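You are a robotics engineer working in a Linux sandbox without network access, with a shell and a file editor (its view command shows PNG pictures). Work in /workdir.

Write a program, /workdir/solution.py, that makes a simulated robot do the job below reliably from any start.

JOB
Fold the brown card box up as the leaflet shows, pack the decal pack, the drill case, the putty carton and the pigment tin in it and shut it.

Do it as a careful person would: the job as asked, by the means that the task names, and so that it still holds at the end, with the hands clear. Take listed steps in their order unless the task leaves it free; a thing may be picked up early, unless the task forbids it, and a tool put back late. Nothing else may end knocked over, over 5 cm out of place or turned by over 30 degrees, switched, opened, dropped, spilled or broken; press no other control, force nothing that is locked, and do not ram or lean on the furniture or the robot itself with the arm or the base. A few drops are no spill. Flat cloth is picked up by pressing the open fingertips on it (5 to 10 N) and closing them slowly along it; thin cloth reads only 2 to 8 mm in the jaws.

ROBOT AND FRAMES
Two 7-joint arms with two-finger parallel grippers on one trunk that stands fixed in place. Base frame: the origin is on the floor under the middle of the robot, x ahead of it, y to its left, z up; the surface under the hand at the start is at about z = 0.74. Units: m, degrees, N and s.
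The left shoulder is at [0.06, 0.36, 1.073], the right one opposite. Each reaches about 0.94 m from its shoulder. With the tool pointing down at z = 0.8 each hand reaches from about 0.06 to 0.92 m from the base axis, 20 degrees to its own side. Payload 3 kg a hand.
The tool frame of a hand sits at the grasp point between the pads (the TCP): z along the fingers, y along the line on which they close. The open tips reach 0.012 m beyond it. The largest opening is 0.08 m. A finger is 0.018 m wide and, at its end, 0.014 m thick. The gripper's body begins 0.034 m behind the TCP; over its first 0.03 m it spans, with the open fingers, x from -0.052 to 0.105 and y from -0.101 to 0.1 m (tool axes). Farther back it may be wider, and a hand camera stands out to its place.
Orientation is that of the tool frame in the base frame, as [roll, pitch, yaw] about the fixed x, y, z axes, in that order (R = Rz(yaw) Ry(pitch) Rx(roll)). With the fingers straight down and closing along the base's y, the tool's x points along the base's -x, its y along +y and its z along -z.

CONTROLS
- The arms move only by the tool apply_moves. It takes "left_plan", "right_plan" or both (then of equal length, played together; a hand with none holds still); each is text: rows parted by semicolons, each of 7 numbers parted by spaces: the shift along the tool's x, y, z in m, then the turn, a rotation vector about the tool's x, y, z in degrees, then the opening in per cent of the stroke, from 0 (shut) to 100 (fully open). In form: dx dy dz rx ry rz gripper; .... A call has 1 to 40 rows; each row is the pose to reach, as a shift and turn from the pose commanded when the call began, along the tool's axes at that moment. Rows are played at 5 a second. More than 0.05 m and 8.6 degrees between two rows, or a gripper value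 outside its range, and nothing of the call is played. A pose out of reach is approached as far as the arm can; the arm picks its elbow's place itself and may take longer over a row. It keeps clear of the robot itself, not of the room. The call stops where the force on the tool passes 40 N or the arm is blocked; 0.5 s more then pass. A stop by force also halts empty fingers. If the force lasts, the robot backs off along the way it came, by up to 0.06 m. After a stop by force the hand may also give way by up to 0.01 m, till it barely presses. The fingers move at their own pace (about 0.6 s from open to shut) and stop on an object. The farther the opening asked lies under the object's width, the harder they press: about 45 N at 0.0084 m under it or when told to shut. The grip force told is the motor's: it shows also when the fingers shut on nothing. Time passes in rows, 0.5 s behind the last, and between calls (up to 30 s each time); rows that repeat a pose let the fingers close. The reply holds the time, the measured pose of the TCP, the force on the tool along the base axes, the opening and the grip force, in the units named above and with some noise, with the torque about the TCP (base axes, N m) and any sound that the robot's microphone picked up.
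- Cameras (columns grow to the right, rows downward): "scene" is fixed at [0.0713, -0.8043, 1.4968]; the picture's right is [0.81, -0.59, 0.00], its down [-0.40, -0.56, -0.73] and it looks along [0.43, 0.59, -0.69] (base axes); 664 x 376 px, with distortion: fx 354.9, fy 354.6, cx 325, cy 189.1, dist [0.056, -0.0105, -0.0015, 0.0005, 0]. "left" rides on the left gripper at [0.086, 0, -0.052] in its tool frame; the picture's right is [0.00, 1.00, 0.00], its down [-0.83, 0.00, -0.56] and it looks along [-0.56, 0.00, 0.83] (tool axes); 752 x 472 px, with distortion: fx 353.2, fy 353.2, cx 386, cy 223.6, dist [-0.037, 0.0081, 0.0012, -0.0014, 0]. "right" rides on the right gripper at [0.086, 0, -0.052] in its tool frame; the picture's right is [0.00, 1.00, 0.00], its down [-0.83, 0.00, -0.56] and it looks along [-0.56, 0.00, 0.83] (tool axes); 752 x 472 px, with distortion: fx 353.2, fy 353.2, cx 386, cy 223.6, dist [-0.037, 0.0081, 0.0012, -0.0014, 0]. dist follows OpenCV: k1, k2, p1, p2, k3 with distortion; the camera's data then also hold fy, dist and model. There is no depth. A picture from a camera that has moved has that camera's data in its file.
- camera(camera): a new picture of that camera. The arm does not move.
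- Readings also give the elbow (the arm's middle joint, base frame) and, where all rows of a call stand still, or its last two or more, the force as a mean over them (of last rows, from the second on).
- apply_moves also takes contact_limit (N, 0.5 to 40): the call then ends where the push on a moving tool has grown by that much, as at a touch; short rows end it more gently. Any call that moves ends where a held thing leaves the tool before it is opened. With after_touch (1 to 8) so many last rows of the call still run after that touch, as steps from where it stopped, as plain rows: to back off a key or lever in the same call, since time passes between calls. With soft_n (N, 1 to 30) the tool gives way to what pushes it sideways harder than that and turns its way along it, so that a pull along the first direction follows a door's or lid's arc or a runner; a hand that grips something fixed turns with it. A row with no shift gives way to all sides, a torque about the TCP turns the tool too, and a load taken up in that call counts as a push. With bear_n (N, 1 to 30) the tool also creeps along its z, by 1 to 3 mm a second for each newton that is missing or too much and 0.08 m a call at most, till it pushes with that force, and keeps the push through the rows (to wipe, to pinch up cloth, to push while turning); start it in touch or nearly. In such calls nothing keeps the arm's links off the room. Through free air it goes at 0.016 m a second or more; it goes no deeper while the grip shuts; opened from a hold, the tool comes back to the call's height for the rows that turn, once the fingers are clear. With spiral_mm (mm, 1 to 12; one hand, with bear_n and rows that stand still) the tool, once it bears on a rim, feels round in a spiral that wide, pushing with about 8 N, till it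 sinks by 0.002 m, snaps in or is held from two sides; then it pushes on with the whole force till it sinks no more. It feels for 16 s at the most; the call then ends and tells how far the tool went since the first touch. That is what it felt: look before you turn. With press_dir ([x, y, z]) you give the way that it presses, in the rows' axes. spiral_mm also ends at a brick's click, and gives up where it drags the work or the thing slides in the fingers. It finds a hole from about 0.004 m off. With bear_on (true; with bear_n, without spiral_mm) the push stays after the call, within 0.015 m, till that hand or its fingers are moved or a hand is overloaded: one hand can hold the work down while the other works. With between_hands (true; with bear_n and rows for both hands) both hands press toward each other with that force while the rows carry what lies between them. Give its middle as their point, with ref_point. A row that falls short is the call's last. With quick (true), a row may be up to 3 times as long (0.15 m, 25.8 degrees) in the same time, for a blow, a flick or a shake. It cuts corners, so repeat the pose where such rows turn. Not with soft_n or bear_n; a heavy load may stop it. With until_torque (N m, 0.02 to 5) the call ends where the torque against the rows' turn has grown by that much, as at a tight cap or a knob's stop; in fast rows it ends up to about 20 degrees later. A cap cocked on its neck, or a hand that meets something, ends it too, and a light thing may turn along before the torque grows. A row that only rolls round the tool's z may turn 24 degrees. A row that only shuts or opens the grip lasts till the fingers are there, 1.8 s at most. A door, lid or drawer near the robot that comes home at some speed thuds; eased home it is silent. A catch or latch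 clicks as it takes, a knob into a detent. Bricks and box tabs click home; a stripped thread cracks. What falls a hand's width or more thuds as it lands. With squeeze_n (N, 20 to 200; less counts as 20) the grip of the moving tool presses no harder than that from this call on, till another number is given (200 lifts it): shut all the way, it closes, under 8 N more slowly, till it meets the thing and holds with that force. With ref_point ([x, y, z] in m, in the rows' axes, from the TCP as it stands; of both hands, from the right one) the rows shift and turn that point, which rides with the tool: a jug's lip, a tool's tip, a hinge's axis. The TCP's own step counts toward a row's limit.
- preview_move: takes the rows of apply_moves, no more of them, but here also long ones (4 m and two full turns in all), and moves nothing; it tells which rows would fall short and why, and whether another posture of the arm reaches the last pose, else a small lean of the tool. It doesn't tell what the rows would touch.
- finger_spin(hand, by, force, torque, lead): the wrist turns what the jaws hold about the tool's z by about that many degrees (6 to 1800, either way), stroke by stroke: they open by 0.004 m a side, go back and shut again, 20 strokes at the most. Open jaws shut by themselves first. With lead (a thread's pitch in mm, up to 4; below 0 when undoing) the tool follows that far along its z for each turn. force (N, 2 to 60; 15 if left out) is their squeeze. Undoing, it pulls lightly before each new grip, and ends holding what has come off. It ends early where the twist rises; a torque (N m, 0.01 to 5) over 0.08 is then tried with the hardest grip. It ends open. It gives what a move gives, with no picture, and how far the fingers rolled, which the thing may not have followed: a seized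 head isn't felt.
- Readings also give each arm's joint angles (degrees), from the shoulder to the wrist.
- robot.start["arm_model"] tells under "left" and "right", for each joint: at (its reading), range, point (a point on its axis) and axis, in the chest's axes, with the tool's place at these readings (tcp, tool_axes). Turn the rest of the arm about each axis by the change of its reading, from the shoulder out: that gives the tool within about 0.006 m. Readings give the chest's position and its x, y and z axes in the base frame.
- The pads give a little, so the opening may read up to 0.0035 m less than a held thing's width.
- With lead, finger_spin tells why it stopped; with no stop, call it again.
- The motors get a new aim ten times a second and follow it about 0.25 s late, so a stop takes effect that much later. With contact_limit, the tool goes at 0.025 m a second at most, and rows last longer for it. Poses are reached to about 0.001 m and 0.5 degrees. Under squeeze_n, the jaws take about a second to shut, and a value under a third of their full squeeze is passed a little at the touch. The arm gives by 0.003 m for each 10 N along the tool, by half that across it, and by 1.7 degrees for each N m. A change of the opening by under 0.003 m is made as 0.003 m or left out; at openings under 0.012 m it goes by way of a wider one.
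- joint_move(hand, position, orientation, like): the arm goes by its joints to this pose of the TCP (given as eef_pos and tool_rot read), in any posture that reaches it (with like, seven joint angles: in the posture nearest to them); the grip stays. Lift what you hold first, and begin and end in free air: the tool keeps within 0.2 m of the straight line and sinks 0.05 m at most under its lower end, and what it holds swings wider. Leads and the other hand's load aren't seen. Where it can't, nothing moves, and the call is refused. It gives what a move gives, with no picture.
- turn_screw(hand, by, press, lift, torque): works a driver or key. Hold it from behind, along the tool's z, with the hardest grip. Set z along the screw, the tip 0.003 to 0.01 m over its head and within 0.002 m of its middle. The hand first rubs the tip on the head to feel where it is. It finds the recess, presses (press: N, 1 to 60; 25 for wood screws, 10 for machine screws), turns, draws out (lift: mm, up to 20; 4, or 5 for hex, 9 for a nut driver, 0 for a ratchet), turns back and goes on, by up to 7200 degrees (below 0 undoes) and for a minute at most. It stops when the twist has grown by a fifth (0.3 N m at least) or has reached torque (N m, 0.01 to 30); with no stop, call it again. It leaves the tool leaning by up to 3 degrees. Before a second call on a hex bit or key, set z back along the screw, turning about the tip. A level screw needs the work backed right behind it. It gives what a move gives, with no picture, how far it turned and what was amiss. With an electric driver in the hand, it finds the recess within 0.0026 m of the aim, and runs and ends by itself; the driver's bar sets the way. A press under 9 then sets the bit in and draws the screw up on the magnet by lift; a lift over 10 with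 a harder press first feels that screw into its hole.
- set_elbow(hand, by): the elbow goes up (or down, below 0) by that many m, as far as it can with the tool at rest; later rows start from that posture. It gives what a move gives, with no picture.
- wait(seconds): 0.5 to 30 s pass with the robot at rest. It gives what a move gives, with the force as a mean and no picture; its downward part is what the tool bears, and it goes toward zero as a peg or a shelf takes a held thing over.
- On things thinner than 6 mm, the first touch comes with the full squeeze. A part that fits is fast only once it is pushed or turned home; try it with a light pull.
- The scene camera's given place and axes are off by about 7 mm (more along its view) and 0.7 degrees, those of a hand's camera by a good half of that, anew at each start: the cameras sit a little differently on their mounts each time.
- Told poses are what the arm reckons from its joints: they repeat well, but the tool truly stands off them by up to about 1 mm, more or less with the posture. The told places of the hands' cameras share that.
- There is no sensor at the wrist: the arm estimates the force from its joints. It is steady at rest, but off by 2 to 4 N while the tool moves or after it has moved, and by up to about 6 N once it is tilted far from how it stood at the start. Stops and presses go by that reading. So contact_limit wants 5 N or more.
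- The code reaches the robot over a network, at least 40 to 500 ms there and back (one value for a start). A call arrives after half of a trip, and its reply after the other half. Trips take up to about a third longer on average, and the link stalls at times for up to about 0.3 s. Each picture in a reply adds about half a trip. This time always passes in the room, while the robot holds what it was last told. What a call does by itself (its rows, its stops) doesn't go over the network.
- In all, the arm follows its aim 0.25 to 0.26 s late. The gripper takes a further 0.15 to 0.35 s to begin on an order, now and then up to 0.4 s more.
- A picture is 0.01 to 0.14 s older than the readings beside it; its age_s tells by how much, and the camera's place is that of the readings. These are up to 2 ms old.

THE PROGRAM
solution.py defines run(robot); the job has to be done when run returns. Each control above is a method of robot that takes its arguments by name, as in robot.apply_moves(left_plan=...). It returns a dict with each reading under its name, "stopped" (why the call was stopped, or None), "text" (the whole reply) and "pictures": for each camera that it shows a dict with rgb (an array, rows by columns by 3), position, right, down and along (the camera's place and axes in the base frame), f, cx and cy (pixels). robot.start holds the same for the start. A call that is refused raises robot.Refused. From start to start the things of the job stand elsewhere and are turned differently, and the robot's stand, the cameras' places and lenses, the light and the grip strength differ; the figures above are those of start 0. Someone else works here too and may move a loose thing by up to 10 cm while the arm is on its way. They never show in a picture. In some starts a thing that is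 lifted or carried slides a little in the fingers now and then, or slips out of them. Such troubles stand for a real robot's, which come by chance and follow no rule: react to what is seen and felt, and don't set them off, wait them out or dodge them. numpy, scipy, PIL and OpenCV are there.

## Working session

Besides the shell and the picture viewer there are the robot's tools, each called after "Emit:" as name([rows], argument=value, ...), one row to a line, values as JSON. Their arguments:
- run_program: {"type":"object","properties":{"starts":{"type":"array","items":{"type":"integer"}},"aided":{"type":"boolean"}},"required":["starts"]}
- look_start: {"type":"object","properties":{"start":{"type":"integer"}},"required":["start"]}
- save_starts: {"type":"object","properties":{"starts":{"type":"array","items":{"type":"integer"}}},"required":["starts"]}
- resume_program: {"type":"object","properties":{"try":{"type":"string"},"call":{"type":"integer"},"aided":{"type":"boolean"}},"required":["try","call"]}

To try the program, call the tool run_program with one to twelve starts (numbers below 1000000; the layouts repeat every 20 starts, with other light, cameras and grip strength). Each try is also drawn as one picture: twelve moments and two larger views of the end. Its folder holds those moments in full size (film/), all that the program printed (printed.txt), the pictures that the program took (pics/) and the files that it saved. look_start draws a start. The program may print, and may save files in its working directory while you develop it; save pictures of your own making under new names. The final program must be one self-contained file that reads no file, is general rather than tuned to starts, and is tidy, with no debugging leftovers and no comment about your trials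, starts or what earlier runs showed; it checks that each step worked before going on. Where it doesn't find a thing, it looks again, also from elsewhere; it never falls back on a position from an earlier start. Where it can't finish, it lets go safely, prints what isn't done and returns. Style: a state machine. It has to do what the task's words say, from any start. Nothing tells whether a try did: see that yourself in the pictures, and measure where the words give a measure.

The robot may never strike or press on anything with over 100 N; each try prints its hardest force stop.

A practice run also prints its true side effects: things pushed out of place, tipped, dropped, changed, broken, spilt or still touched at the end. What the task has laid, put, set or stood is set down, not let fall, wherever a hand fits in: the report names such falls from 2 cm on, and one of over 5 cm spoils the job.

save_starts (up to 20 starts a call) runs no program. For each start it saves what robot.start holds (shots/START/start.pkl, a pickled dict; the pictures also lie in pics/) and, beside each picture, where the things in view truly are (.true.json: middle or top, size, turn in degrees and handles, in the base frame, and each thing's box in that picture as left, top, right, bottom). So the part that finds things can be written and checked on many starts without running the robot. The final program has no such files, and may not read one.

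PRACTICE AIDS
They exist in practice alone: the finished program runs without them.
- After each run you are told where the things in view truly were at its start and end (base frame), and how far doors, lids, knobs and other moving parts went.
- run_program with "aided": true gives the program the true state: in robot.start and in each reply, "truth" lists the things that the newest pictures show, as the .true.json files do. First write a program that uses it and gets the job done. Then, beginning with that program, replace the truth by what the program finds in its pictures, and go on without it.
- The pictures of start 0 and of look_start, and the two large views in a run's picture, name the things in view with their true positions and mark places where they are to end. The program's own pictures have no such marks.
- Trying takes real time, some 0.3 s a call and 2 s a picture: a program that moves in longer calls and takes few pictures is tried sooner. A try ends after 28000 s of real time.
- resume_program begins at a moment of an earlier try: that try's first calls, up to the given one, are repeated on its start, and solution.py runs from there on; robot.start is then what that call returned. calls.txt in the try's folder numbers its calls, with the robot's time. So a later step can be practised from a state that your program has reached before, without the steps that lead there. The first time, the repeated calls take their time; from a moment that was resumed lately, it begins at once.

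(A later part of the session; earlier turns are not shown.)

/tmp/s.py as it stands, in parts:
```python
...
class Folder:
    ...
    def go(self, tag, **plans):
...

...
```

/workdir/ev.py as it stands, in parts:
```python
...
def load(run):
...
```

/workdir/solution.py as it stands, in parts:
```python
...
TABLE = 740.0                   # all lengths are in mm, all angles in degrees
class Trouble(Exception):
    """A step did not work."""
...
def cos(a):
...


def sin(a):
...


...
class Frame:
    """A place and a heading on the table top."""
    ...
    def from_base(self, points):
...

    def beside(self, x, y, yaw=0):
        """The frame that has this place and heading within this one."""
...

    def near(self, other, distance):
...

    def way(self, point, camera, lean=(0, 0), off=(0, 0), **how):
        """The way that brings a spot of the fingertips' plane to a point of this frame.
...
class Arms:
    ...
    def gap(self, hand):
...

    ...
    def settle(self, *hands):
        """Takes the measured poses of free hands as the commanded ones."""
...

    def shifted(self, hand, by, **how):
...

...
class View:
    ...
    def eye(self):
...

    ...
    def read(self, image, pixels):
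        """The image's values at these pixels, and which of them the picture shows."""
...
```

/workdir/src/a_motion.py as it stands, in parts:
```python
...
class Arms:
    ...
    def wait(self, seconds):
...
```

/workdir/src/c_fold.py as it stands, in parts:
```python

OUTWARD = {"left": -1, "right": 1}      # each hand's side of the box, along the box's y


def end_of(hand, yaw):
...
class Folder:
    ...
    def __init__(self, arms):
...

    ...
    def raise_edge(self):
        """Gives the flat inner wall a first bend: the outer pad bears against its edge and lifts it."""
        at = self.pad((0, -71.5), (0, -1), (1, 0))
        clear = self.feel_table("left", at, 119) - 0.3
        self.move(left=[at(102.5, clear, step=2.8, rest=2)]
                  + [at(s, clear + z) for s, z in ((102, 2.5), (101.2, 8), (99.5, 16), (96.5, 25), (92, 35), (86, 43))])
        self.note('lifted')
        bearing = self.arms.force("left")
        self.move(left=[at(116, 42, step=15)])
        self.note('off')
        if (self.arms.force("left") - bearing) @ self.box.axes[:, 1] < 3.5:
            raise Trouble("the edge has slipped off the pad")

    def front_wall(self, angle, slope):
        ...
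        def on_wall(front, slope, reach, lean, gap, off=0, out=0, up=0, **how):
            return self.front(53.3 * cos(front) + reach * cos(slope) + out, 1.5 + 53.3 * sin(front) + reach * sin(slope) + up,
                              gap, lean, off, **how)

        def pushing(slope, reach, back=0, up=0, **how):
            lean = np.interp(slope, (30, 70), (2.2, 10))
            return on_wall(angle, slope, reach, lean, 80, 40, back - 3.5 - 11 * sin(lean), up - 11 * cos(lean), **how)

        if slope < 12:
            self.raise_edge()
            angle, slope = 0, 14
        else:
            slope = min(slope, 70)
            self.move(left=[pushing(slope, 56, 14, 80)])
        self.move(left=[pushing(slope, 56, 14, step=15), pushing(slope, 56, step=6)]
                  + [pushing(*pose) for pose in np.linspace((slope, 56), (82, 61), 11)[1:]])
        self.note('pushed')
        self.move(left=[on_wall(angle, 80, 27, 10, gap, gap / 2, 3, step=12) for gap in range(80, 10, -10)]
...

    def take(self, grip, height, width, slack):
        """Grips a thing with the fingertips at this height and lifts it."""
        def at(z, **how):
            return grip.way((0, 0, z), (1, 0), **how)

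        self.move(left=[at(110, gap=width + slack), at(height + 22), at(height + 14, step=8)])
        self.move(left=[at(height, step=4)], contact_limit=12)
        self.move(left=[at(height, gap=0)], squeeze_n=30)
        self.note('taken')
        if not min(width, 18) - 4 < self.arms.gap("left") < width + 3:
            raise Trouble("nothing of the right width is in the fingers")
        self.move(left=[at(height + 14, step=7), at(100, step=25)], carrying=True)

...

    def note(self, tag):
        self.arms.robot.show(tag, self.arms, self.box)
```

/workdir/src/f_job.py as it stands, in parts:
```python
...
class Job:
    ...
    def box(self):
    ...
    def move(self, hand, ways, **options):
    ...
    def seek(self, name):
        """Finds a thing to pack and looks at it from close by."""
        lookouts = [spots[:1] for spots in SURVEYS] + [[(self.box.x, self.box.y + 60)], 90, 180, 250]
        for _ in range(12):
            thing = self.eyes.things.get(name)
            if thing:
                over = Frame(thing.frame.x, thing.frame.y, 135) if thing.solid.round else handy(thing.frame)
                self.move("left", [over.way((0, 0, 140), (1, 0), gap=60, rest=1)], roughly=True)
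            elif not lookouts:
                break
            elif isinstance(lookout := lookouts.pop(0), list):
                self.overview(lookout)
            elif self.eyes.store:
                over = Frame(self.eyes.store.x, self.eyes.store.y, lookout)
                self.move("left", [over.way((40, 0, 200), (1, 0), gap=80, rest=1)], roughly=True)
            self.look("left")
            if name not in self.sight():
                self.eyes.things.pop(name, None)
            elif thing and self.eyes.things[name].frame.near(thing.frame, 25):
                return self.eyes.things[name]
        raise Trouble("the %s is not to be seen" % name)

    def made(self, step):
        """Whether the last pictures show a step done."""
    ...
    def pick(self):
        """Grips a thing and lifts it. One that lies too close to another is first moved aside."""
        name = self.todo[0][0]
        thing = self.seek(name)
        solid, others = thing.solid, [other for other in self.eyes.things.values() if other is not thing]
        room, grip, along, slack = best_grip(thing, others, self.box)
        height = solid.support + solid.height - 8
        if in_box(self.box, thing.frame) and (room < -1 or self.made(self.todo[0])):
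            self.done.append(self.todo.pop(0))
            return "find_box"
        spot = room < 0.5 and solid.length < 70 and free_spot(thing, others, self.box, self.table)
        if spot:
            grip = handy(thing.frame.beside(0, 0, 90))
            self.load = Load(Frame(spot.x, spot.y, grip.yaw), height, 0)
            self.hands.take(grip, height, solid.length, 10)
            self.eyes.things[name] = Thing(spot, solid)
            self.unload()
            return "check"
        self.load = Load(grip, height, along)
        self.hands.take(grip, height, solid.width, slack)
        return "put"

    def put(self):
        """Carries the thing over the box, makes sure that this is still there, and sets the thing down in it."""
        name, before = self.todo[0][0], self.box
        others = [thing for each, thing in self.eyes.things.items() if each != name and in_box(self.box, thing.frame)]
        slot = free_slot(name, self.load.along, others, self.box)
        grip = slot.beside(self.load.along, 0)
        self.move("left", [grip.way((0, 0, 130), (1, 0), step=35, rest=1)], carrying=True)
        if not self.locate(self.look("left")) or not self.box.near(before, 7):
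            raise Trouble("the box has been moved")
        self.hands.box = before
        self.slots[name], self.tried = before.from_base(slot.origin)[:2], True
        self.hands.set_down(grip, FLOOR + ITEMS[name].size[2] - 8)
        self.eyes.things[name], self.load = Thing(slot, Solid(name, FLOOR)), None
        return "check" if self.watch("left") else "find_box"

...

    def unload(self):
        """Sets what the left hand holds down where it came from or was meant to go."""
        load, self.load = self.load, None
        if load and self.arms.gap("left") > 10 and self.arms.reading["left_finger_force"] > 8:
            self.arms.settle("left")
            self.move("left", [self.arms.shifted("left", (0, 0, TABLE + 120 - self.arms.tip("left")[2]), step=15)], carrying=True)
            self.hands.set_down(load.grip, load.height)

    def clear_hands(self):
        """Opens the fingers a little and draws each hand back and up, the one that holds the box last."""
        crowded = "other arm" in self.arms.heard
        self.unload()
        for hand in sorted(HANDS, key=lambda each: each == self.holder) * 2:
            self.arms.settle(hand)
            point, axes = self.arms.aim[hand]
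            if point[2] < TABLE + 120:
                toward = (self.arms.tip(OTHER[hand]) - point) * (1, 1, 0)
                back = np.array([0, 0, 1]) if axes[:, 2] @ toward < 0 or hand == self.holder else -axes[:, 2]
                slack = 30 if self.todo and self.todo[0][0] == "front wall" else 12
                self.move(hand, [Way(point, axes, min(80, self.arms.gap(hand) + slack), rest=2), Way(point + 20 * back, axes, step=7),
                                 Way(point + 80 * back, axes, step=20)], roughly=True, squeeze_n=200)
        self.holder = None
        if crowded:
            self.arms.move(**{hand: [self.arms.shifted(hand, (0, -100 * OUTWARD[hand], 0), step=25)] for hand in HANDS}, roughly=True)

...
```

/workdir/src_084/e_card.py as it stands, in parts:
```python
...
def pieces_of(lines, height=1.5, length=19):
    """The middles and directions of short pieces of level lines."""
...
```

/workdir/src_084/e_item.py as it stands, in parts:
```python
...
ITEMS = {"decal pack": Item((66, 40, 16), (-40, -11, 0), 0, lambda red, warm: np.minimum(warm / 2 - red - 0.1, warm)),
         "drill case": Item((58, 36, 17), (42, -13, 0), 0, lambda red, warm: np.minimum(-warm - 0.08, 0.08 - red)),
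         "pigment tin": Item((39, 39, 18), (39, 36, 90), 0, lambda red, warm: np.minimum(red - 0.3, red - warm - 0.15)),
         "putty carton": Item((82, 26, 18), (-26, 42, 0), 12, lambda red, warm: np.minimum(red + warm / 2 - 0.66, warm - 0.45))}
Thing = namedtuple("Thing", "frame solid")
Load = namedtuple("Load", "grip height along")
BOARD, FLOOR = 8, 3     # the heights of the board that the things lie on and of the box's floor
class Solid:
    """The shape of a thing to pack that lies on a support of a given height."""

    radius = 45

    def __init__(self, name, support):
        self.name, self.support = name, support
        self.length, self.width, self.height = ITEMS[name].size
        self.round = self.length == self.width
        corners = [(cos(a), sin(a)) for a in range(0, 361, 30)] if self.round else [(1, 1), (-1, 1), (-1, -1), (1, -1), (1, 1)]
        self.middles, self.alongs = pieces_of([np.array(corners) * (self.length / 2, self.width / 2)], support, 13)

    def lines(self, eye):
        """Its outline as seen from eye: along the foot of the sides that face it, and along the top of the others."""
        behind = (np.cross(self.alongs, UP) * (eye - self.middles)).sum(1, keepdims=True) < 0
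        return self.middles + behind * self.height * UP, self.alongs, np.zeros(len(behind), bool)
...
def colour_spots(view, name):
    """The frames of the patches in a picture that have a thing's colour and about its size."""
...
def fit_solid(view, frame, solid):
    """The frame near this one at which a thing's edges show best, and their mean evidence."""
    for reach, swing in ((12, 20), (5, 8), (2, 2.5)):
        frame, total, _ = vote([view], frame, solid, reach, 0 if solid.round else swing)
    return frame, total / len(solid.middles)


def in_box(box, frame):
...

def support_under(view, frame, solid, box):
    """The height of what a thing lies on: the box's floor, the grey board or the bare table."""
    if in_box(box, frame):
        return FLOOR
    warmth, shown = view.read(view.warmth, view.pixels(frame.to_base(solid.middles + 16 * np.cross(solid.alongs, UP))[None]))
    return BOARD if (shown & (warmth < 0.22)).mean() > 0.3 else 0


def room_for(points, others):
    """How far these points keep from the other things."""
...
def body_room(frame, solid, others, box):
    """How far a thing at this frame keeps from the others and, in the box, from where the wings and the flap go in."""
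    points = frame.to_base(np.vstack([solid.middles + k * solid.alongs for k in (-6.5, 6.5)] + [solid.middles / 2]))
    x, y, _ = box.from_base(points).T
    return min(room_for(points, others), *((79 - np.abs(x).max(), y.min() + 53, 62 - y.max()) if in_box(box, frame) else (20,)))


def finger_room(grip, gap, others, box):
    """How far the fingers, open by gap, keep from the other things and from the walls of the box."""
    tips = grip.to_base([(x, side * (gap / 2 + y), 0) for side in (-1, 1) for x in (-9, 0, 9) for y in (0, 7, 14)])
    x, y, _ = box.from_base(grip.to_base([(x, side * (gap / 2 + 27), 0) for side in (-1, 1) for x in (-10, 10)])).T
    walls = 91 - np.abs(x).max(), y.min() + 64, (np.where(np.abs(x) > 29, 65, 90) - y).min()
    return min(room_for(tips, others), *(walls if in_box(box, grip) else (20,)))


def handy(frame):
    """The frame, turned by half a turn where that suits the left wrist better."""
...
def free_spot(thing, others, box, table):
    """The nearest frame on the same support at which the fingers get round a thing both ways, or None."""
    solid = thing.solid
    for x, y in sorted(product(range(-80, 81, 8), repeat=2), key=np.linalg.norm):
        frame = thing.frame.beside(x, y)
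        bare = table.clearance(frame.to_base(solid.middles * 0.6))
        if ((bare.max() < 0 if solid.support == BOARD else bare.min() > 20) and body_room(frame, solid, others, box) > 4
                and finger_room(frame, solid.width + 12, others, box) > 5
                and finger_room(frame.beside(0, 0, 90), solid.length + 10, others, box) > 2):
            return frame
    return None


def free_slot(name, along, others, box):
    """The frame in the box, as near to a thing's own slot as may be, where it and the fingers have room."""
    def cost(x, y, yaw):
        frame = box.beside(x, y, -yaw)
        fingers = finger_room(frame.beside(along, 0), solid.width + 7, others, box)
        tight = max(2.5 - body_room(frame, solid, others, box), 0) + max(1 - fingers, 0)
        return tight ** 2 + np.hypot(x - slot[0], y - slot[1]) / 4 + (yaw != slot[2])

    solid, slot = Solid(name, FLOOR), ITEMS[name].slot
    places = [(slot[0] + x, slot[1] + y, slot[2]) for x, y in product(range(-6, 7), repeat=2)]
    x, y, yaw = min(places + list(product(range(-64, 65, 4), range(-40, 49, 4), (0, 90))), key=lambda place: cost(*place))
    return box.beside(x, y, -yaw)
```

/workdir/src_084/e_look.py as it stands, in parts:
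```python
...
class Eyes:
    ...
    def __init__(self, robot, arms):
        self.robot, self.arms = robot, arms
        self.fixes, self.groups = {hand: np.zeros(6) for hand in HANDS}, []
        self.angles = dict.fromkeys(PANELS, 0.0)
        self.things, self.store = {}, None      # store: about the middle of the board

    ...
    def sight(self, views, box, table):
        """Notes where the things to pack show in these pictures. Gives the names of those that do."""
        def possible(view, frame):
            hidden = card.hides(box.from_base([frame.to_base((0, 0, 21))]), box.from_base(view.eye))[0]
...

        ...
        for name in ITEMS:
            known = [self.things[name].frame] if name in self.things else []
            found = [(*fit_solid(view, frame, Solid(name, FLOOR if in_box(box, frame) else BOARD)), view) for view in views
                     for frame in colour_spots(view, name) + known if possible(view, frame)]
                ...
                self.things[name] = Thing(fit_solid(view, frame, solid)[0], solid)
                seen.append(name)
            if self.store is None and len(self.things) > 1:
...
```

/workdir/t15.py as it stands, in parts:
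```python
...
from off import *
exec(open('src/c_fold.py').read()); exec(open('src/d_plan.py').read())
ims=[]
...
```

View /workdir/v/a.png

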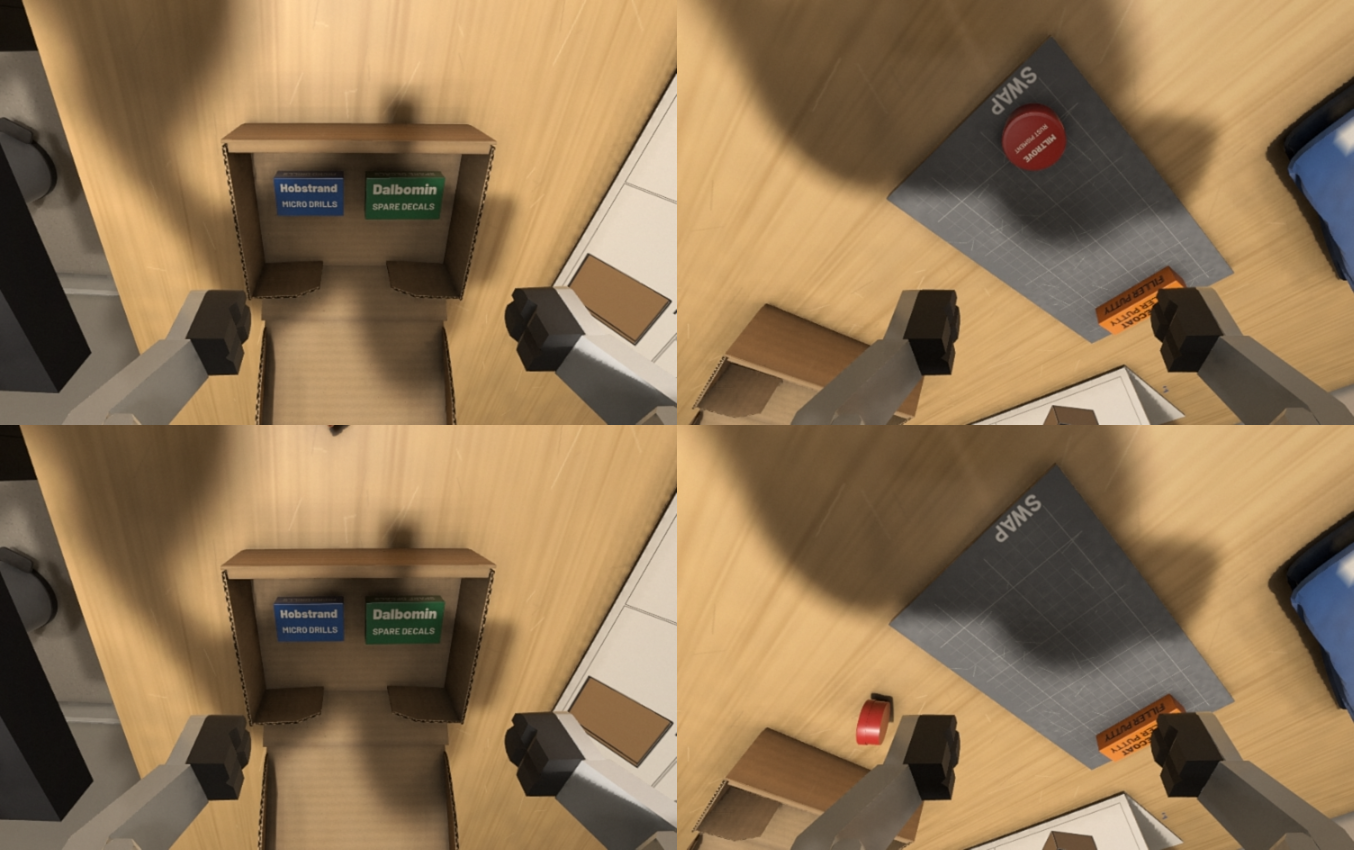

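```bash
cd /workdir && for f in runs/*/log.txt; do n=$(grep -c ' taken ' $f); if [ $n -gt 0 ]; then echo -n "$(dirname $f | sed 's/runs\///'):$n/$(sed -n '/ taken /,/== shut/p' $f | grep -c '>>.*held thing left') "; fi; done; echo; grep -h -B2 -A3 '>>.*held thing left' runs/0[6789]*/log.txt | grep -E 'taken|trouble|>>|put seen' | cut -c1-110 | tail -40
```

```text
073_start42:6/1 077_start40:4/0 077_start45:4/0 077_start64:4/0 084_start60:4/0 084_start68:4/0 084_start75:5/0 084_start76:4/0 084_start77:4/0 092_start81:4/0 092_start87:4/0 092_start90:3/2 092_start91:4/0 092_start92:4/0 092_start93:6/1 092_start94:4/0 092_start96:4/0 
   >> 353 ['stopped in row 4 (left hand): the held thing left the tool; the commanded pose is now the measured
#353 759s trouble l[-153 -275 97] g0 F[-1 -1 -1]
   >> 196 ['stopped in row 4 (left hand): the held thing left the tool; the commanded pose is now the measured
#196 436s trouble l[121 -427 100] g0 F[-1 1 0]
#251 686s taken l[-8 -334 19] g37 F[0 2 2]
   >> 253 ['heard: thud', 'stopped in row 9 (left hand): the held thing left the tool; the commanded pose is n
#253 691s trouble l[27 -61 121] g17 F[0 -1 0]
   >> 118 ['stopped in row 13 (left hand): the held thing left the tool; the commanded pose is now the measure
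#173 451s taken l[-102 -343 16] g38 F[1 0 -1] B=40
#176 457s put seen l[-42 -10 130] g38 F[1 1 -1] | box [-2.7 1.9 -0.2] 
   >> 177 ['stopped in row 3 (left hand): the held thing left the tool; the commanded pose is now the measured
#177 459s trouble l[-40 -11 64] g29 F[1 1 -1] | box [0.3 0.7 -0. ] 
#199 498s taken l[14 -383 18] g37 F[1 1 -1]
   >> 201 ['heard: thud', 'stopped in row 9 (left hand): the held thing left the tool; the commanded pose is n
#201 502s trouble l[30 -114 119] g0 F[2 0 0]
#194 479s taken l[137 -370 18] g37 F[-1 -1 1]
   >> 196 ['stopped in row 3 (left hand): the held thing left the tool; the commanded pose is now the measured
#196 483s trouble l[114 -273 107] g12 F[-1 0 1]
```

```bash
cd /workdir && sed -n '/^def pieces_of/,/^class /p;/^def vote/,/^def read_angles/p' src/e_card.py | head -90; sed -n '/^class Table/,$p' src/b_view.py
```

```text
def pieces_of(lines, height=1.5, length=19):
    """The middles and directions of short pieces of level lines."""
    lines = [np.c_[line, np.full(len(line), height)] for line in lines]
    pieces = [(a + (b - a) * (k + 0.5) / n, unit(b - a)) for line in lines for a, b in zip(line, line[1:])
              for n in [round(np.linalg.norm(b - a) / length)] for k in range(n)]
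    return np.array(pieces).reshape(-1, 2, 3).transpose(1, 0, 2)


def outline_of(key):
    _, crease, cuts = PANELS[key]
    corners = crease + sum(cuts, []) + sum((other[1] for other in PANELS.values() if other[0] == key), [])
    return cv2.convexHull(np.float32(corners))[:, 0].astype(float)


def family(key):
    """A panel and all that hang on it."""
    return [key] + [child for other in PANELS if PANELS[other][0] == key for child in family(other)]


UP = np.array([0, 0, 1.0])
PANELS = panel_table()
OUTLINES = {key: outline_of(key) for key in PANELS} | {None: np.array([(92, 72), (-92, 72), (-92, -72), (92, -72)], float)}
PIECES = {key: (pieces_of([crease]), pieces_of(cuts)) for key, (_, crease, cuts) in PANELS.items()}
SLOTS = pieces_of(both([(32, -64.5), (68, -64.5)]), 3)


class Card:
def vote(views, frame, shape, reach, swing):
    """The frame within reach and swing of this one at which a shape's edges show best, with their summed and mean evidence."""
    shifts = np.linspace(-reach, reach, 21)
    moves = np.stack(np.meshgrid(shifts, shifts, np.linspace(-swing, swing, 11)), -1).reshape(-1, 3)
    span = int(reach + shape.radius * np.radians(swing) + 3)
    found = [profiles(view, frame, shape, span) for view in views]
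    pivot, score = np.vstack([part[0] for part in found] + [[0, 0, 0]]).mean(0), np.zeros(len(moves))
    for view, (middles, pixels, across, evidence) in zip(views, found):
        steps = (1, 0, 0), (0, 1, 0), np.radians(np.cross(UP, middles - pivot))
        slopes = np.array([((view.pixels(frame.to_base(middles + step)) - pixels) * across).sum(1) for step in steps])
        places = np.rint(2 * (span + moves @ np.nan_to_num(slopes / (across ** 2).sum(1)))).astype(int)
        score += evidence[np.arange(len(evidence)), np.clip(places, 0, 4 * span)].sum(1)
    x, y, yaw = moves[score.argmax()]
    return (Frame(*frame.to_base(pivot + (x, y, 0) - turn((0, 0, yaw)) @ pivot)[:2], frame.yaw + yaw),
            score.max(), score.max() / max(sum(len(part[0]) for part in found), 1))


def edge_marks(view, frame, shape, reach=3):
    """The marks for fit() of the edges that show within reach of where the shape has them."""
    middles, pixels, across, evidence = profiles(view, frame, shape, reach)
    peak = np.clip(evidence.argmax(1), 1, 4 * reach - 1)
    before, top, after = (evidence[np.arange(len(peak)), peak + k] for k in (-1, 0, 1))
    off = peak / 2 - reach + 0.25 * (after - before) / np.maximum(2 * top - before - after, 1e-9)
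    found = (top > 0.05) & (top >= before) & (top >= after)
    return middles[found], (pixels + across * off[:, None])[found], (across / (across ** 2).sum(1, keepdims=True))[found]


def support(views, box, angles, bent):
    """How well the pictures bear out the card with its panels at these angles. Edges that fall together count once."""
    card, total = Card(angles, bent=bent), 0
    for view in views:
        middles, pixels, across, evidence = profiles(view, box, card, 1)
        normals, apart = across / (across ** 2).sum(1, keepdims=True), pixels[None] - pixels[:, None]
        beside, along = (np.abs((apart * way[:, None]).sum(2)) for way in (normals, normals[:, ::-1] * (1, -1)))
        shared = np.clip(2 - beside / 2, 0, 1) * np.clip(1 - along / 19, 0, 1) * (np.abs(normals @ across.T) > 0.9)
        raised = np.interp(middles[:, 2], (5, 20), (0, 1))      # a raised edge stands out; a flat one may be a mere shadow
        gains = np.minimum(evidence.mean(1), 0.11 + 0.14 * raised) - 0.03 - 0.06 * raised
        total += np.sum(gains / np.maximum(shared.sum(1) - 0.2, 1))
    return total


def read_angles(views, box, angles, loose):
class Table:
    """What is known of the table top: its near edge and how far each spot is from anything that stands on it."""

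    CORNER, CELL = np.array([120.0, -900.0]), 5.0

    def __init__(self, views, box):
        grid = grid_of(np.arange(self.CORNER[0], 1100, self.CELL), np.arange(self.CORNER[1], 600, self.CELL))
        card = box.to_base([(x, y, 3) for x in range(-80, 81, 20) for y in range(-160, 241, 20)])[None]
        bare, known = np.zeros(grid.shape[:2], bool), np.zeros(grid.shape[:2], bool)
        for view in views:
            colours = np.dstack([view.warmth, view.shade])
            samples, shown = view.read(colours, view.pixels(card))
            if shown.sum() > 20:
                plan, seen = view.plan(colours, grid, 0)
                warmer, lighter = np.moveaxis(plan - np.median(samples[shown], 0), -1, 0)
                wood = seen & (warmer > -0.12 - np.clip(0.13 * lighter, -0.06, 0.05))
                bare |= cv2.morphologyEx(np.uint8(wood), cv2.MORPH_OPEN, np.ones((5, 5))) > 0
                known |= seen
        columns = np.flatnonzero(np.abs(grid[0, :, 1] - box.y) < 450)
        rise = gaussian_filter1d(np.where(known, bare - 0.5, 0)[:, columns], 2, axis=0, order=1)
        _, self.slope, self.edge = max(
            (map_coordinates(rise, [(edge + slope * grid[0, columns, 1] - self.CORNER[0]) / self.CELL,
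                                    range(len(columns))], order=1).sum(), slope, edge)
            for slope in np.arange(-0.1, 0.101, 0.01) for edge in np.arange(150, box.x, 2.5))
        taken = known & ~bare & (self.inside(grid) > 25)
        taken = cv2.morphologyEx(np.uint8(taken), cv2.MORPH_OPEN, np.ones((3, 3)))
        for outline in cv2.findContours(taken, cv2.RETR_EXTERNAL, cv2.CHAIN_APPROX_SIMPLE)[0]:
            hull = cv2.convexHull(outline)
            cv2.fillPoly(taken, [hull if cv2.contourArea(hull) < 1.4 * cv2.contourArea(outline) else outline], 1)
        taken = cv2.morphologyEx(taken, cv2.MORPH_CLOSE, cv2.getStructuringElement(cv2.MORPH_ELLIPSE, (21, 21)))
        self.room = self.CELL * (distance_transform_edt(1 - taken) - distance_transform_edt(taken))

    def inside(self, points):
        """How far points lie behind the near edge."""
        return points[..., 0] - self.edge - self.slope * points[..., 1]

    def clearance(self, points):
        cells = np.moveaxis((points[..., :2] - self.CORNER) / self.CELL, -1, 0)
        return map_coordinates(self.room, cells, order=1, mode="nearest")
```

```bash
cd /workdir && cp -r src src_092 && python3 - <<'EOF'
def sub(p,a,b):
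    s=open(p).read(); assert s.count(a)==1,(p,a,s.count(a)); open(p,'w').write(s.replace(a,b))
p='src/e_item.py'
sub(p,'''    """The shape of a thing to pack that lies on a support of a given height."""
''','''    """The shape of a thing to pack that lies flat, or stands on edge, on a support of a given height."""
''')
sub(p,'''    def __init__(self, name, support):
        self.name, self.support = name, support
        self.length, self.width, self.height = ITEMS[name].size
        self.round = self.length == self.width
        corners = [(cos(a), sin(a)) for a in range(0, 361, 30)] if self.round else [(1, 1), (-1, 1), (-1, -1), (1, -1), (1, 1)]
        self.middles, self.alongs = pieces_of([np.array(corners) * (self.length / 2, self.width / 2)], support, 13)

    def lines(self, eye):
        """Its outline as seen from eye: along the foot of the sides that face it, and along the top of the others."""
''','''    def __init__(self, name, support, on_edge=False):
        self.name, self.support, self.on_edge = name, support, on_edge
        self.length, across, thick = ITEMS[name].size
        self.width, self.height = (thick, across) if on_edge else (across, thick)
        self.round, self.grip_height = self.length == self.width, support + thick - 8
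        square = np.array([(1, 1), (-1, 1), (-1, -1), (1, -1), (1, 1)])
        self.face = np.array([(cos(a), sin(a)) for a in range(0, 361, 30)]) if self.length == across else square
        self.middles, self.alongs = pieces_of([(square if on_edge else self.face) * (self.length / 2, self.width / 2)], support, 13)

    def lines(self, eye):
        """Its outline as seen from eye: along the foot of the sides that face it, and along the top of the others."""
        if self.on_edge:
            corners = np.array([(x, y, z + 1) for x, z in self.face for y in (-1, 1)]) * (self.length, self.width, self.height) / 2
            shadow = eye[:2] + (corners[:, :2] - eye[:2]) / (1 - corners[:, 2:] / (eye[2] - self.support))
            hull = cv2.convexHull(np.float32(shadow))[:, 0]
            middles, alongs = pieces_of([np.vstack([hull, hull[0]])], self.support, 13)
            return middles, alongs, np.zeros(len(middles), bool)
''')
sub(p,'''    return frame, total / len(solid.middles)
''','''    return frame, total / len(solid.lines(frame.from_base(view.eye))[0])
''')
sub(p,'''def support_under(''','''def off_box(x, y):
    """How far points of the box's frame keep outside its walls."""
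    return np.maximum(np.abs(x) - 94, np.abs(y) - 74).min()


def support_under(''')
sub(p,'''    return min(room_for(points, others), *((79 - np.abs(x).max(), y.min() + 53, 62 - y.max()) if in_box(box, frame) else (20,)))''',
'''    walls = min(79 - np.abs(x).max(), y.min() + 53, 62 - y.max())
    return min(room_for(points, others), walls if in_box(box, frame) else off_box(x, y))''')
sub(p,'''    walls = 91 - np.abs(x).max(), y.min() + 64, (np.where(np.abs(x) > 29, 65, 90) - y).min()
    return min(room_for(tips, others), *(walls if in_box(box, grip) else (20,)))''',
'''    walls = min(91 - np.abs(x).max(), y.min() + 64, (np.where(np.abs(x) > 29, 65, 90) - y).min())
    return min(room_for(tips, others), walls if in_box(box, grip) else off_box(x, y))''')
sub(p,'''    """The nearest frame on the same support at which the fingers get round a thing both ways, or None."""
    solid = thing.solid
''','''    """The nearest frame on the same support at which the fingers get round a thing both ways; None if it can't be taken there."""
    solid = thing.solid
    if solid.length > 70 or finger_room(thing.frame.beside(0, 0, 90), solid.length + 10, others, box) < -2:
        return None
''')
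sub(p,'''def free_slot(name, along, others, box):''','''def free_slot(solid, along, others, box):''')
sub(p,'''    solid, slot = Solid(name, FLOOR), ITEMS[name].slot
''','''    slot = ITEMS[solid.name].slot
''')
sub(p,'''Load = namedtuple("Load", "grip height along")''','''Load = namedtuple("Load", "grip solid along")''')

p='src/e_look.py'
s=open(p).read(); a=s.index("            found = [(*fit_solid("); b=s.index("                seen.append(name)")
s=s[:a]+'''            spots = [(view, frame) for view in views for frame in colour_spots(view, name) + known if possible(view, frame)]
            poses = [(False, 0)] + [(True, yaw) for yaw in range(0, 180, 45) if name in self.dropped]
            found = [(*fit_solid(view, frame.beside(0, 0, yaw), Solid(name, FLOOR if in_box(box, frame) else BOARD, on_edge)), on_edge, view)
                     for (view, frame), (on_edge, yaw) in product(spots, poses)]
            frame, score, on_edge, view = max(found, key=lambda each: each[1] - 0.05 * each[2], default=(None, 0, False, None))
            if score > (0.4 if known and frame and not frame.near(known[0], 25) else 0.24):
                solid = Solid(name, support_under(view, frame, Solid(name, BOARD, on_edge), box), on_edge)
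                self.things[name] = Thing(fit_solid(view, frame, solid)[0], solid)
'''+s[b:]
open(p,'w').write(s)
sub(p,'''        self.things, self.store = {}, None      # store: about the middle of the board''','''        self.things, self.dropped = {}, set()
        self.store = None       # about the middle of the board''')

p='src/c_fold.py'
sub(p,'''OUTWARD = {"left": -1, "right": 1}      # each hand's side of the box, along the box's y
''','''OUTWARD = {"left": -1, "right": 1}      # each hand's side of the box, along the box's y
CARRY = 90                              # the height of the fingertips while they carry a thing
''')
s=open(p).read(); a=s.index("    def take("); b=s.index("    def note(")
s=s[:a]+'''    def lower(self, grip, height, **options):
        """Lowers the left hand till its fingertips are at this height or it touches down. Gives the height reached."""
        try:
            self.move(left=[grip.way((0, 0, height), (1, 0), step=4.5)], **options)
        except Trouble:
            reached = self.arms.tip("left")[2] - TABLE
            if reached > height + 10 or "left the tool" in self.arms.heard:
                raise
            return max(reached + 1, height)
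        return height

    def take(self, grip, height, width, slack):
        """Grips a thing with the fingertips at this height and lifts it."""
        def at(z, **how):
            return grip.way((0, 0, z), (1, 0), **how)

        self.move(left=[at(110, gap=width + slack), at(height + 34), at(height + 14, step=10)])
        height = self.lower(grip, height, contact_limit=12)
        self.move(left=[at(height, gap=0)], squeeze_n=30)
        self.note('taken')
        if not min(width, 18) - 4 < self.arms.gap("left") < width + 3:
            raise Trouble("nothing of the right width is in the fingers")
        self.move(left=[at(height + 14, step=7), at(CARRY, step=25)], carrying=True)

    def set_down(self, grip, height):
        """Lowers the held thing and lets go of it."""
        def at(z, **how):
            return grip.way((0, 0, z), (1, 0), **how)

        self.move(left=[at(CARRY, step=35), at(64, step=15)], carrying=True)
        self.lower(grip, height, carrying=True, contact_limit=15)
        self.note('set')
        self.move(left=[self.arms.shifted("left", (0, 0, 0), gap=min(80, self.arms.gap("left") + 8.5), rest=1),
                        at(64, step=20), at(130)], squeeze_n=200)

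'''+s[b:]
open(p,'w').write(s)
sub(p,"        if slope < 12:\n","        if slope < 17:\n")
sub(p,'119) - 0.3','119) - 0.8')

p='src/f_job.py'
sub(p,'''isinstance(lookout := lookouts.pop(0), list)''','''isinstance(lookout := lookouts.pop(0), tuple)''')
sub(p,'''[[(self.box.x, self.box.y + 60)], 90, 180, 250]''','''[((self.box.x, self.box.y + 60),), 90, 180, 250]''')
s=open(p).read(); a=s.index("        height = solid.support + solid.height - 8"); b=s.index("    def put(")
s=s[:a]+'''        spot = room < 0.5 and free_spot(thing, others, self.box, self.table)
        if in_box(self.box, thing.frame) and (room < -1 and not spot or self.tries[self.todo[0]] > 5 or self.made(self.todo[0])):
            self.done.append(self.todo.pop(0))
            return "find_box"
        if spot:
            grip = handy(thing.frame.beside(0, 0, 90))
            self.load = Load(Frame(spot.x, spot.y, grip.yaw), solid, 0)
            self.hands.take(grip, solid.grip_height, solid.length, 10)
            self.unload()
            return "check"
        self.load = Load(grip, solid, along)
        self.hands.take(grip, solid.grip_height, solid.width, slack)
        return "put"

'''+s[b:]
open(p,'w').write(s)
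sub(p,'''        slot = free_slot(name, self.load.along, others, self.box)
''','''        solid = Solid(name, FLOOR, self.load.solid.on_edge)
        slot = free_slot(solid, self.load.along, others, self.box)
''')
sub(p,"grip.way((0, 0, 130), (1, 0), step=35, rest=1)","grip.way((0, 0, CARRY), (1, 0), step=35, rest=1)")
sub(p,'''FLOOR + ITEMS[name].size[2] - 8)
        self.eyes.things[name], self.load = Thing(slot, Solid(name, FLOOR)), None''','''solid.grip_height)
        self.eyes.things[name], self.load = Thing(slot, solid), None''')
s=open(p).read(); a=s.index("    def unload("); b=s.index("    def clear_hands(")
s=s[:a]+'''    def unload(self):
        """Sets what the left hand holds down where it came from or was meant to go. Notes where to look for it next."""
        (grip, solid, _), self.load = self.load, None
        self.arms.settle("left")
        tip, axes = self.arms.tip("left"), self.arms.aim["left"][1]
        if self.arms.gap("left") > 10 and self.arms.reading["left_finger_force"] > 8 and "left the tool" not in self.arms.heard:
            self.move("left", [self.arms.shifted("left", (0, 0, TABLE + CARRY - tip[2]), step=15)], carrying=True)
            self.hands.set_down(grip, solid.grip_height)
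        else:
            grip = Frame(*tip[:2], np.degrees(np.arctan2(axes[1, 0], axes[0, 0])))
            self.eyes.dropped.add(solid.name)
        self.eyes.things[solid.name] = Thing(grip, solid)

'''+s[b:]
open(p,'w').write(s)
sub(p,'''        self.unload()
        for hand in sorted''','''        if self.load:
            self.unload()
        for hand in sorted''')
EOF
./mk.sh e27.py; python3 lint.py solution.py | grep -v 'unused local\|in top'; sed -n '/^def profiles/,/^def vote/p' src/e_card.py
```

```text
unused globals ['_', 'outline_of', 'run']
unread attrs []
longest line 221 lines 1839
def profiles(view, frame, shape, reach):
    """How much each piece of a shape's edges looks like an edge or a crease at offsets across it, in steps of half a mm.

    Gives the middles of the pieces that the picture shows, their pixels, the pixel step of 1 mm across them and the evidence.
    """
    middles, alongs, flat = shape.lines(frame.from_base(view.eye))
    first, pixels, last = (view.pixels(frame.to_base(middles + k * alongs)) for k in (-7, 0, 7))
    run = last - first
    length = np.linalg.norm(run, axis=1, keepdims=True) + 1e-9
    size = np.linalg.norm(frame.to_base(middles) - view.eye, axis=1, keepdims=True) / view.picture["f"]
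    across = run[:, ::-1] * (1, -1) / length / size
    offsets = np.arange(-reach - 8, reach + 8.1, 0.5)
    spots = pixels[:, None, None] + run[:, None, None] * np.linspace(-0.55, 0.55, 9)[:, None, None] + across[:, None, None] * offsets[:, None]
    values, shown = view.read(shape.image(view), spots)
    evidence = shape.evidence(values.mean(1), flat) * shown.all(1)
    good = shown[:, :, len(offsets) // 2].all(1) & (length * size > 4)[:, 0]
    return middles[good], pixels[good], across[good], evidence[good, 16:-16]


def vote(views, frame, shape, reach, swing):
```

```bash
cd /workdir && python3 - <<'EOF'
def sub(p,a,b):
    s=open(p).read(); assert s.count(a)==1,(p,a,s.count(a)); open(p,'w').write(s.replace(a,b))
p='src/f_job.py'
sub(p,''' and "left the tool" not in self.arms.heard:''',''':''')
sub(p,'''        self.arms.settle("left")
        tip, axes''','''        self.arms.wait(0.5)
        self.arms.settle("left")
        tip, axes''')
EOF
cat > t38.py <<'EOF'
from ev import *
vs=load('092_start90'); w=vs[46]; box=w.true or vs[44].true; name='pigment tin'
t=w.T[name]; print(t['centre'],t['yaw'],t.get('tilt'),t.get('size'))
ims=[]
for f in colour_spots(w,name):
    print('spot',f.x,f.y,f.yaw)
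    for oe,yaw in [(False,0)]+[(True,y) for y in range(0,180,45)]:
        t0=time.time(); S=Solid(name,BOARD,oe); g,sc=fit_solid(w,f.beside(0,0,yaw),S); sup=support_under(w,g,S,box); g2,sc2=fit_solid(w,g,Solid(name,sup,oe))
        print(oe,yaw,'%.1f %.1f %.0f %.2f'%(g.x,g.y,g.yaw,sc),sup,'%.1f %.1f %.0f %.2f'%(g2.x,g2.y,g2.yaw,sc2),round(time.time()-t0,2))
# flat things seen as on edge
for run in ('092_start90','092_start93','092_start81'):
  for w in load(run):
    if not ('pick' in w.tag or 'put' in w.tag and w.p['tried']): continue
    o=''
    for name in ITEMS:
        if name not in w.seen: continue
        t=w.T[name]; f=Frame(1000*t['centre'][0],1000*t['centre'][1],t['yaw']); sup=FLOOR if in_box(w.true,f) else BOARD
        o+=' | %s %.2f %.2f'%(name[:3],fit_solid(w,f,Solid(name,sup))[1],max(fit_solid(w,f.beside(0,0,y),Solid(name,sup,True))[1] for y in range(0,180,45)))
    print(w.tag[:20],o)
EOF
python3 t38.py
```

```text
[0.514, -0.003, 0.759] -62.0 86 [0.039, 0.039, 0.018]
170 pick [('decal pa  | dec 0.79 0.36 | dri 0.83 0.29 | pig 0.91 0.61 | put 0.67 0.74
183 pick [('drill ca  | dec 0.00 0.00 | dri 0.80 0.48 | pig 0.46 0.31 | put 0.82 0.76
194 put [('drill cas  | dec 0.78 0.47 | dri 0.62 0.69 | pig 0.00 0.00 | put 0.00 0.00
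196 pick [('pigment   | dec 0.00 0.00 | dri 0.00 0.00 | pig 0.93 0.59 | put 0.15 0.12
206 pick [('pigment   | dec 0.00 0.00 | dri 0.00 0.00 | pig 0.06 0.03 | put 0.05 0.03
165 pick [('decal pa  | dec 0.76 0.31 | dri 0.80 0.30 | pig 0.91 0.65 | put 0.65 0.70
176 put [('decal pac  | dec 0.78 0.48 | dri 0.00 0.00 | pig 0.00 0.00 | put 0.00 0.00
178 pick [('drill ca  | dec 0.00 0.00 | dri 0.85 0.39 | pig 0.59 0.46 | put 0.46 0.47
189 put [('drill cas  | dec 0.78 0.49 | dri 0.64 0.68 | pig 0.00 0.00 | put 0.00 0.00
191 pick [('pigment   | dec 0.00 0.00 | dri 0.00 0.00 | pig 0.94 0.61 | put 0.16 0.15
202 pick [('pigment   | dec 0.00 0.00 | dri 0.00 0.00 | pig 0.93 0.77 | put 0.16 0.13
204 pick [('pigment   | dec 0.00 0.00 | dri 0.00 0.00 | pig 0.94 0.62 | put 0.42 0.29
214 pick [('pigment   | dec 0.00 0.00 | dri 0.00 0.00 | pig 0.92 0.75 | put 0.40 0.27
216 pick [('pigment   | dec 0.00 0.00 | dri 0.00 0.00 | pig 0.94 0.61 | put 0.75 0.69
228 put [('pigment t  | dec 0.78 0.49 | dri 0.64 0.67 | pig 0.84 0.75 | put 0.00 0.00
230 pick [('putty ca  | dec 0.00 0.00 | dri 0.00 0.00 | pig 0.00 0.00 | put 0.32 0.31
241 put [('putty car  | dec 0.78 0.49 | dri 0.66 0.63 | pig 0.85 0.73 | put 0.82 0.74
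195 pick [('decal pa  | dec 0.81 0.33 | dri 0.69 0.26 | pig 0.78 0.55 | put 0.64 0.68
206 put [('decal pac  | dec 0.75 0.51 | dri 0.00 0.00 | pig 0.00 0.00 | put 0.00 0.00
208 pick [('drill ca  | dec 0.00 0.00 | dri 0.68 0.35 | pig 0.53 0.43 | put 0.65 0.66
219 put [('drill cas  | dec 0.74 0.52 | dri 0.60 0.70 | pig 0.00 0.00 | put 0.00 0.00
221 pick [('pigment   | dec 0.00 0.00 | dri 0.00 0.00 | pig 0.94 0.62 | put 0.18 0.15
232 put [('pigment t  | dec 0.75 0.51 | dri 0.60 0.69 | pig 0.84 0.75 | put 0.00 0.00
234 pick [('putty ca  | dec 0.00 0.00 | dri 0.00 0.00 | pig 0.00 0.00 | put 0.27 0.23
245 put [('putty car  | dec 0.77 0.50 | dri 0.62 0.68 | pig 0.82 0.72 | put 0.85 0.74
```

```bash
cd /workdir && ls && wc -l src/*.py && cat t38.py
```

```text
cloud.pkl
e1.py
e10.py
e11.py
e12.py
e13.py
e14.py
e15.py
e16.py
e17.py
e2.py
e20.py
e21.py
e22.py
e23.py
e24.py
e25.py
e26.py
e27.py
e28.py
e29.py
e3.py
e4.py
e5.py
e6.py
e7.py
e8.py
e9.py
ev.py
g1.py
g2.py
kin.py
layouts.pkl
lg.sh
lib.py
lint.py
map.py
mk.sh
mock.py
off.py
old_c_fold.py
pair.py
pics
runs
sheet.py
shots
solution.py
src
src_066
src_070
src_072
src_073
src_077
src_084
src_092
start0
t1.py
t10.py
t11.py
t12.py
t13.py
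t14.py
t15.py
t2.py
t20.py
t21.py
t22.py
t23.py
t24.py
t25.py
t26.py
t27.py
t28.py
t29.py
t3.py
t30.py
t31.py
t32.py
t33.py
t34.py
t35.py
t36.py
t37.py
t38.py
t4.py
t5.py
t6.py
t7.py
t8.py
t9.py
tables.pkl
v
vis.py
  200 src/a_motion.py
  173 src/b_view.py
  442 src/c_fold.py
  101 src/d_plan.py
   71 src/dev.py
  182 src/e_card.py
  157 src/e_item.py
  110 src/e_look.py
  348 src/f_job.py
 1784 total
from ev import *
vs=load('092_start90'); w=vs[46]; box=w.true or vs[44].true; name='pigment tin'
t=w.T[name]; print(t['centre'],t['yaw'],t.get('tilt'),t.get('size'))
ims=[]
for f in colour_spots(w,name):
    print('spot',f.x,f.y,f.yaw)
    for oe,yaw in [(False,0)]+[(True,y) for y in range(0,180,45)]:
        t0=time.time(); S=Solid(name,BOARD,oe); g,sc=fit_solid(w,f.beside(0,0,yaw),S); sup=support_under(w,g,S,box); g2,sc2=fit_solid(w,g,Solid(name,sup,oe))
        print(oe,yaw,'%.1f %.1f %.0f %.2f'%(g.x,g.y,g.yaw,sc),sup,'%.1f %.1f %.0f %.2f'%(g2.x,g2.y,g2.yaw,sc2),round(time.time()-t0,2))
# flat things seen as on edge
for run in ('092_start90','092_start93','092_start81'):
  for w in load(run):
    if not ('pick' in w.tag or 'put' in w.tag and w.p['tried']): continue
    o=''
    for name in ITEMS:
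        if name not in w.seen: continue
        t=w.T[name]; f=Frame(1000*t['centre'][0],1000*t['centre'][1],t['yaw']); sup=FLOOR if in_box(w.true,f) else BOARD
        o+=' | %s %.2f %.2f'%(name[:3],fit_solid(w,f,Solid(name,sup))[1],max(fit_solid(w,f.beside(0,0,y),Solid(name,sup,True))[1] for y in range(0,180,45)))
    print(w.tag[:20],o)
```

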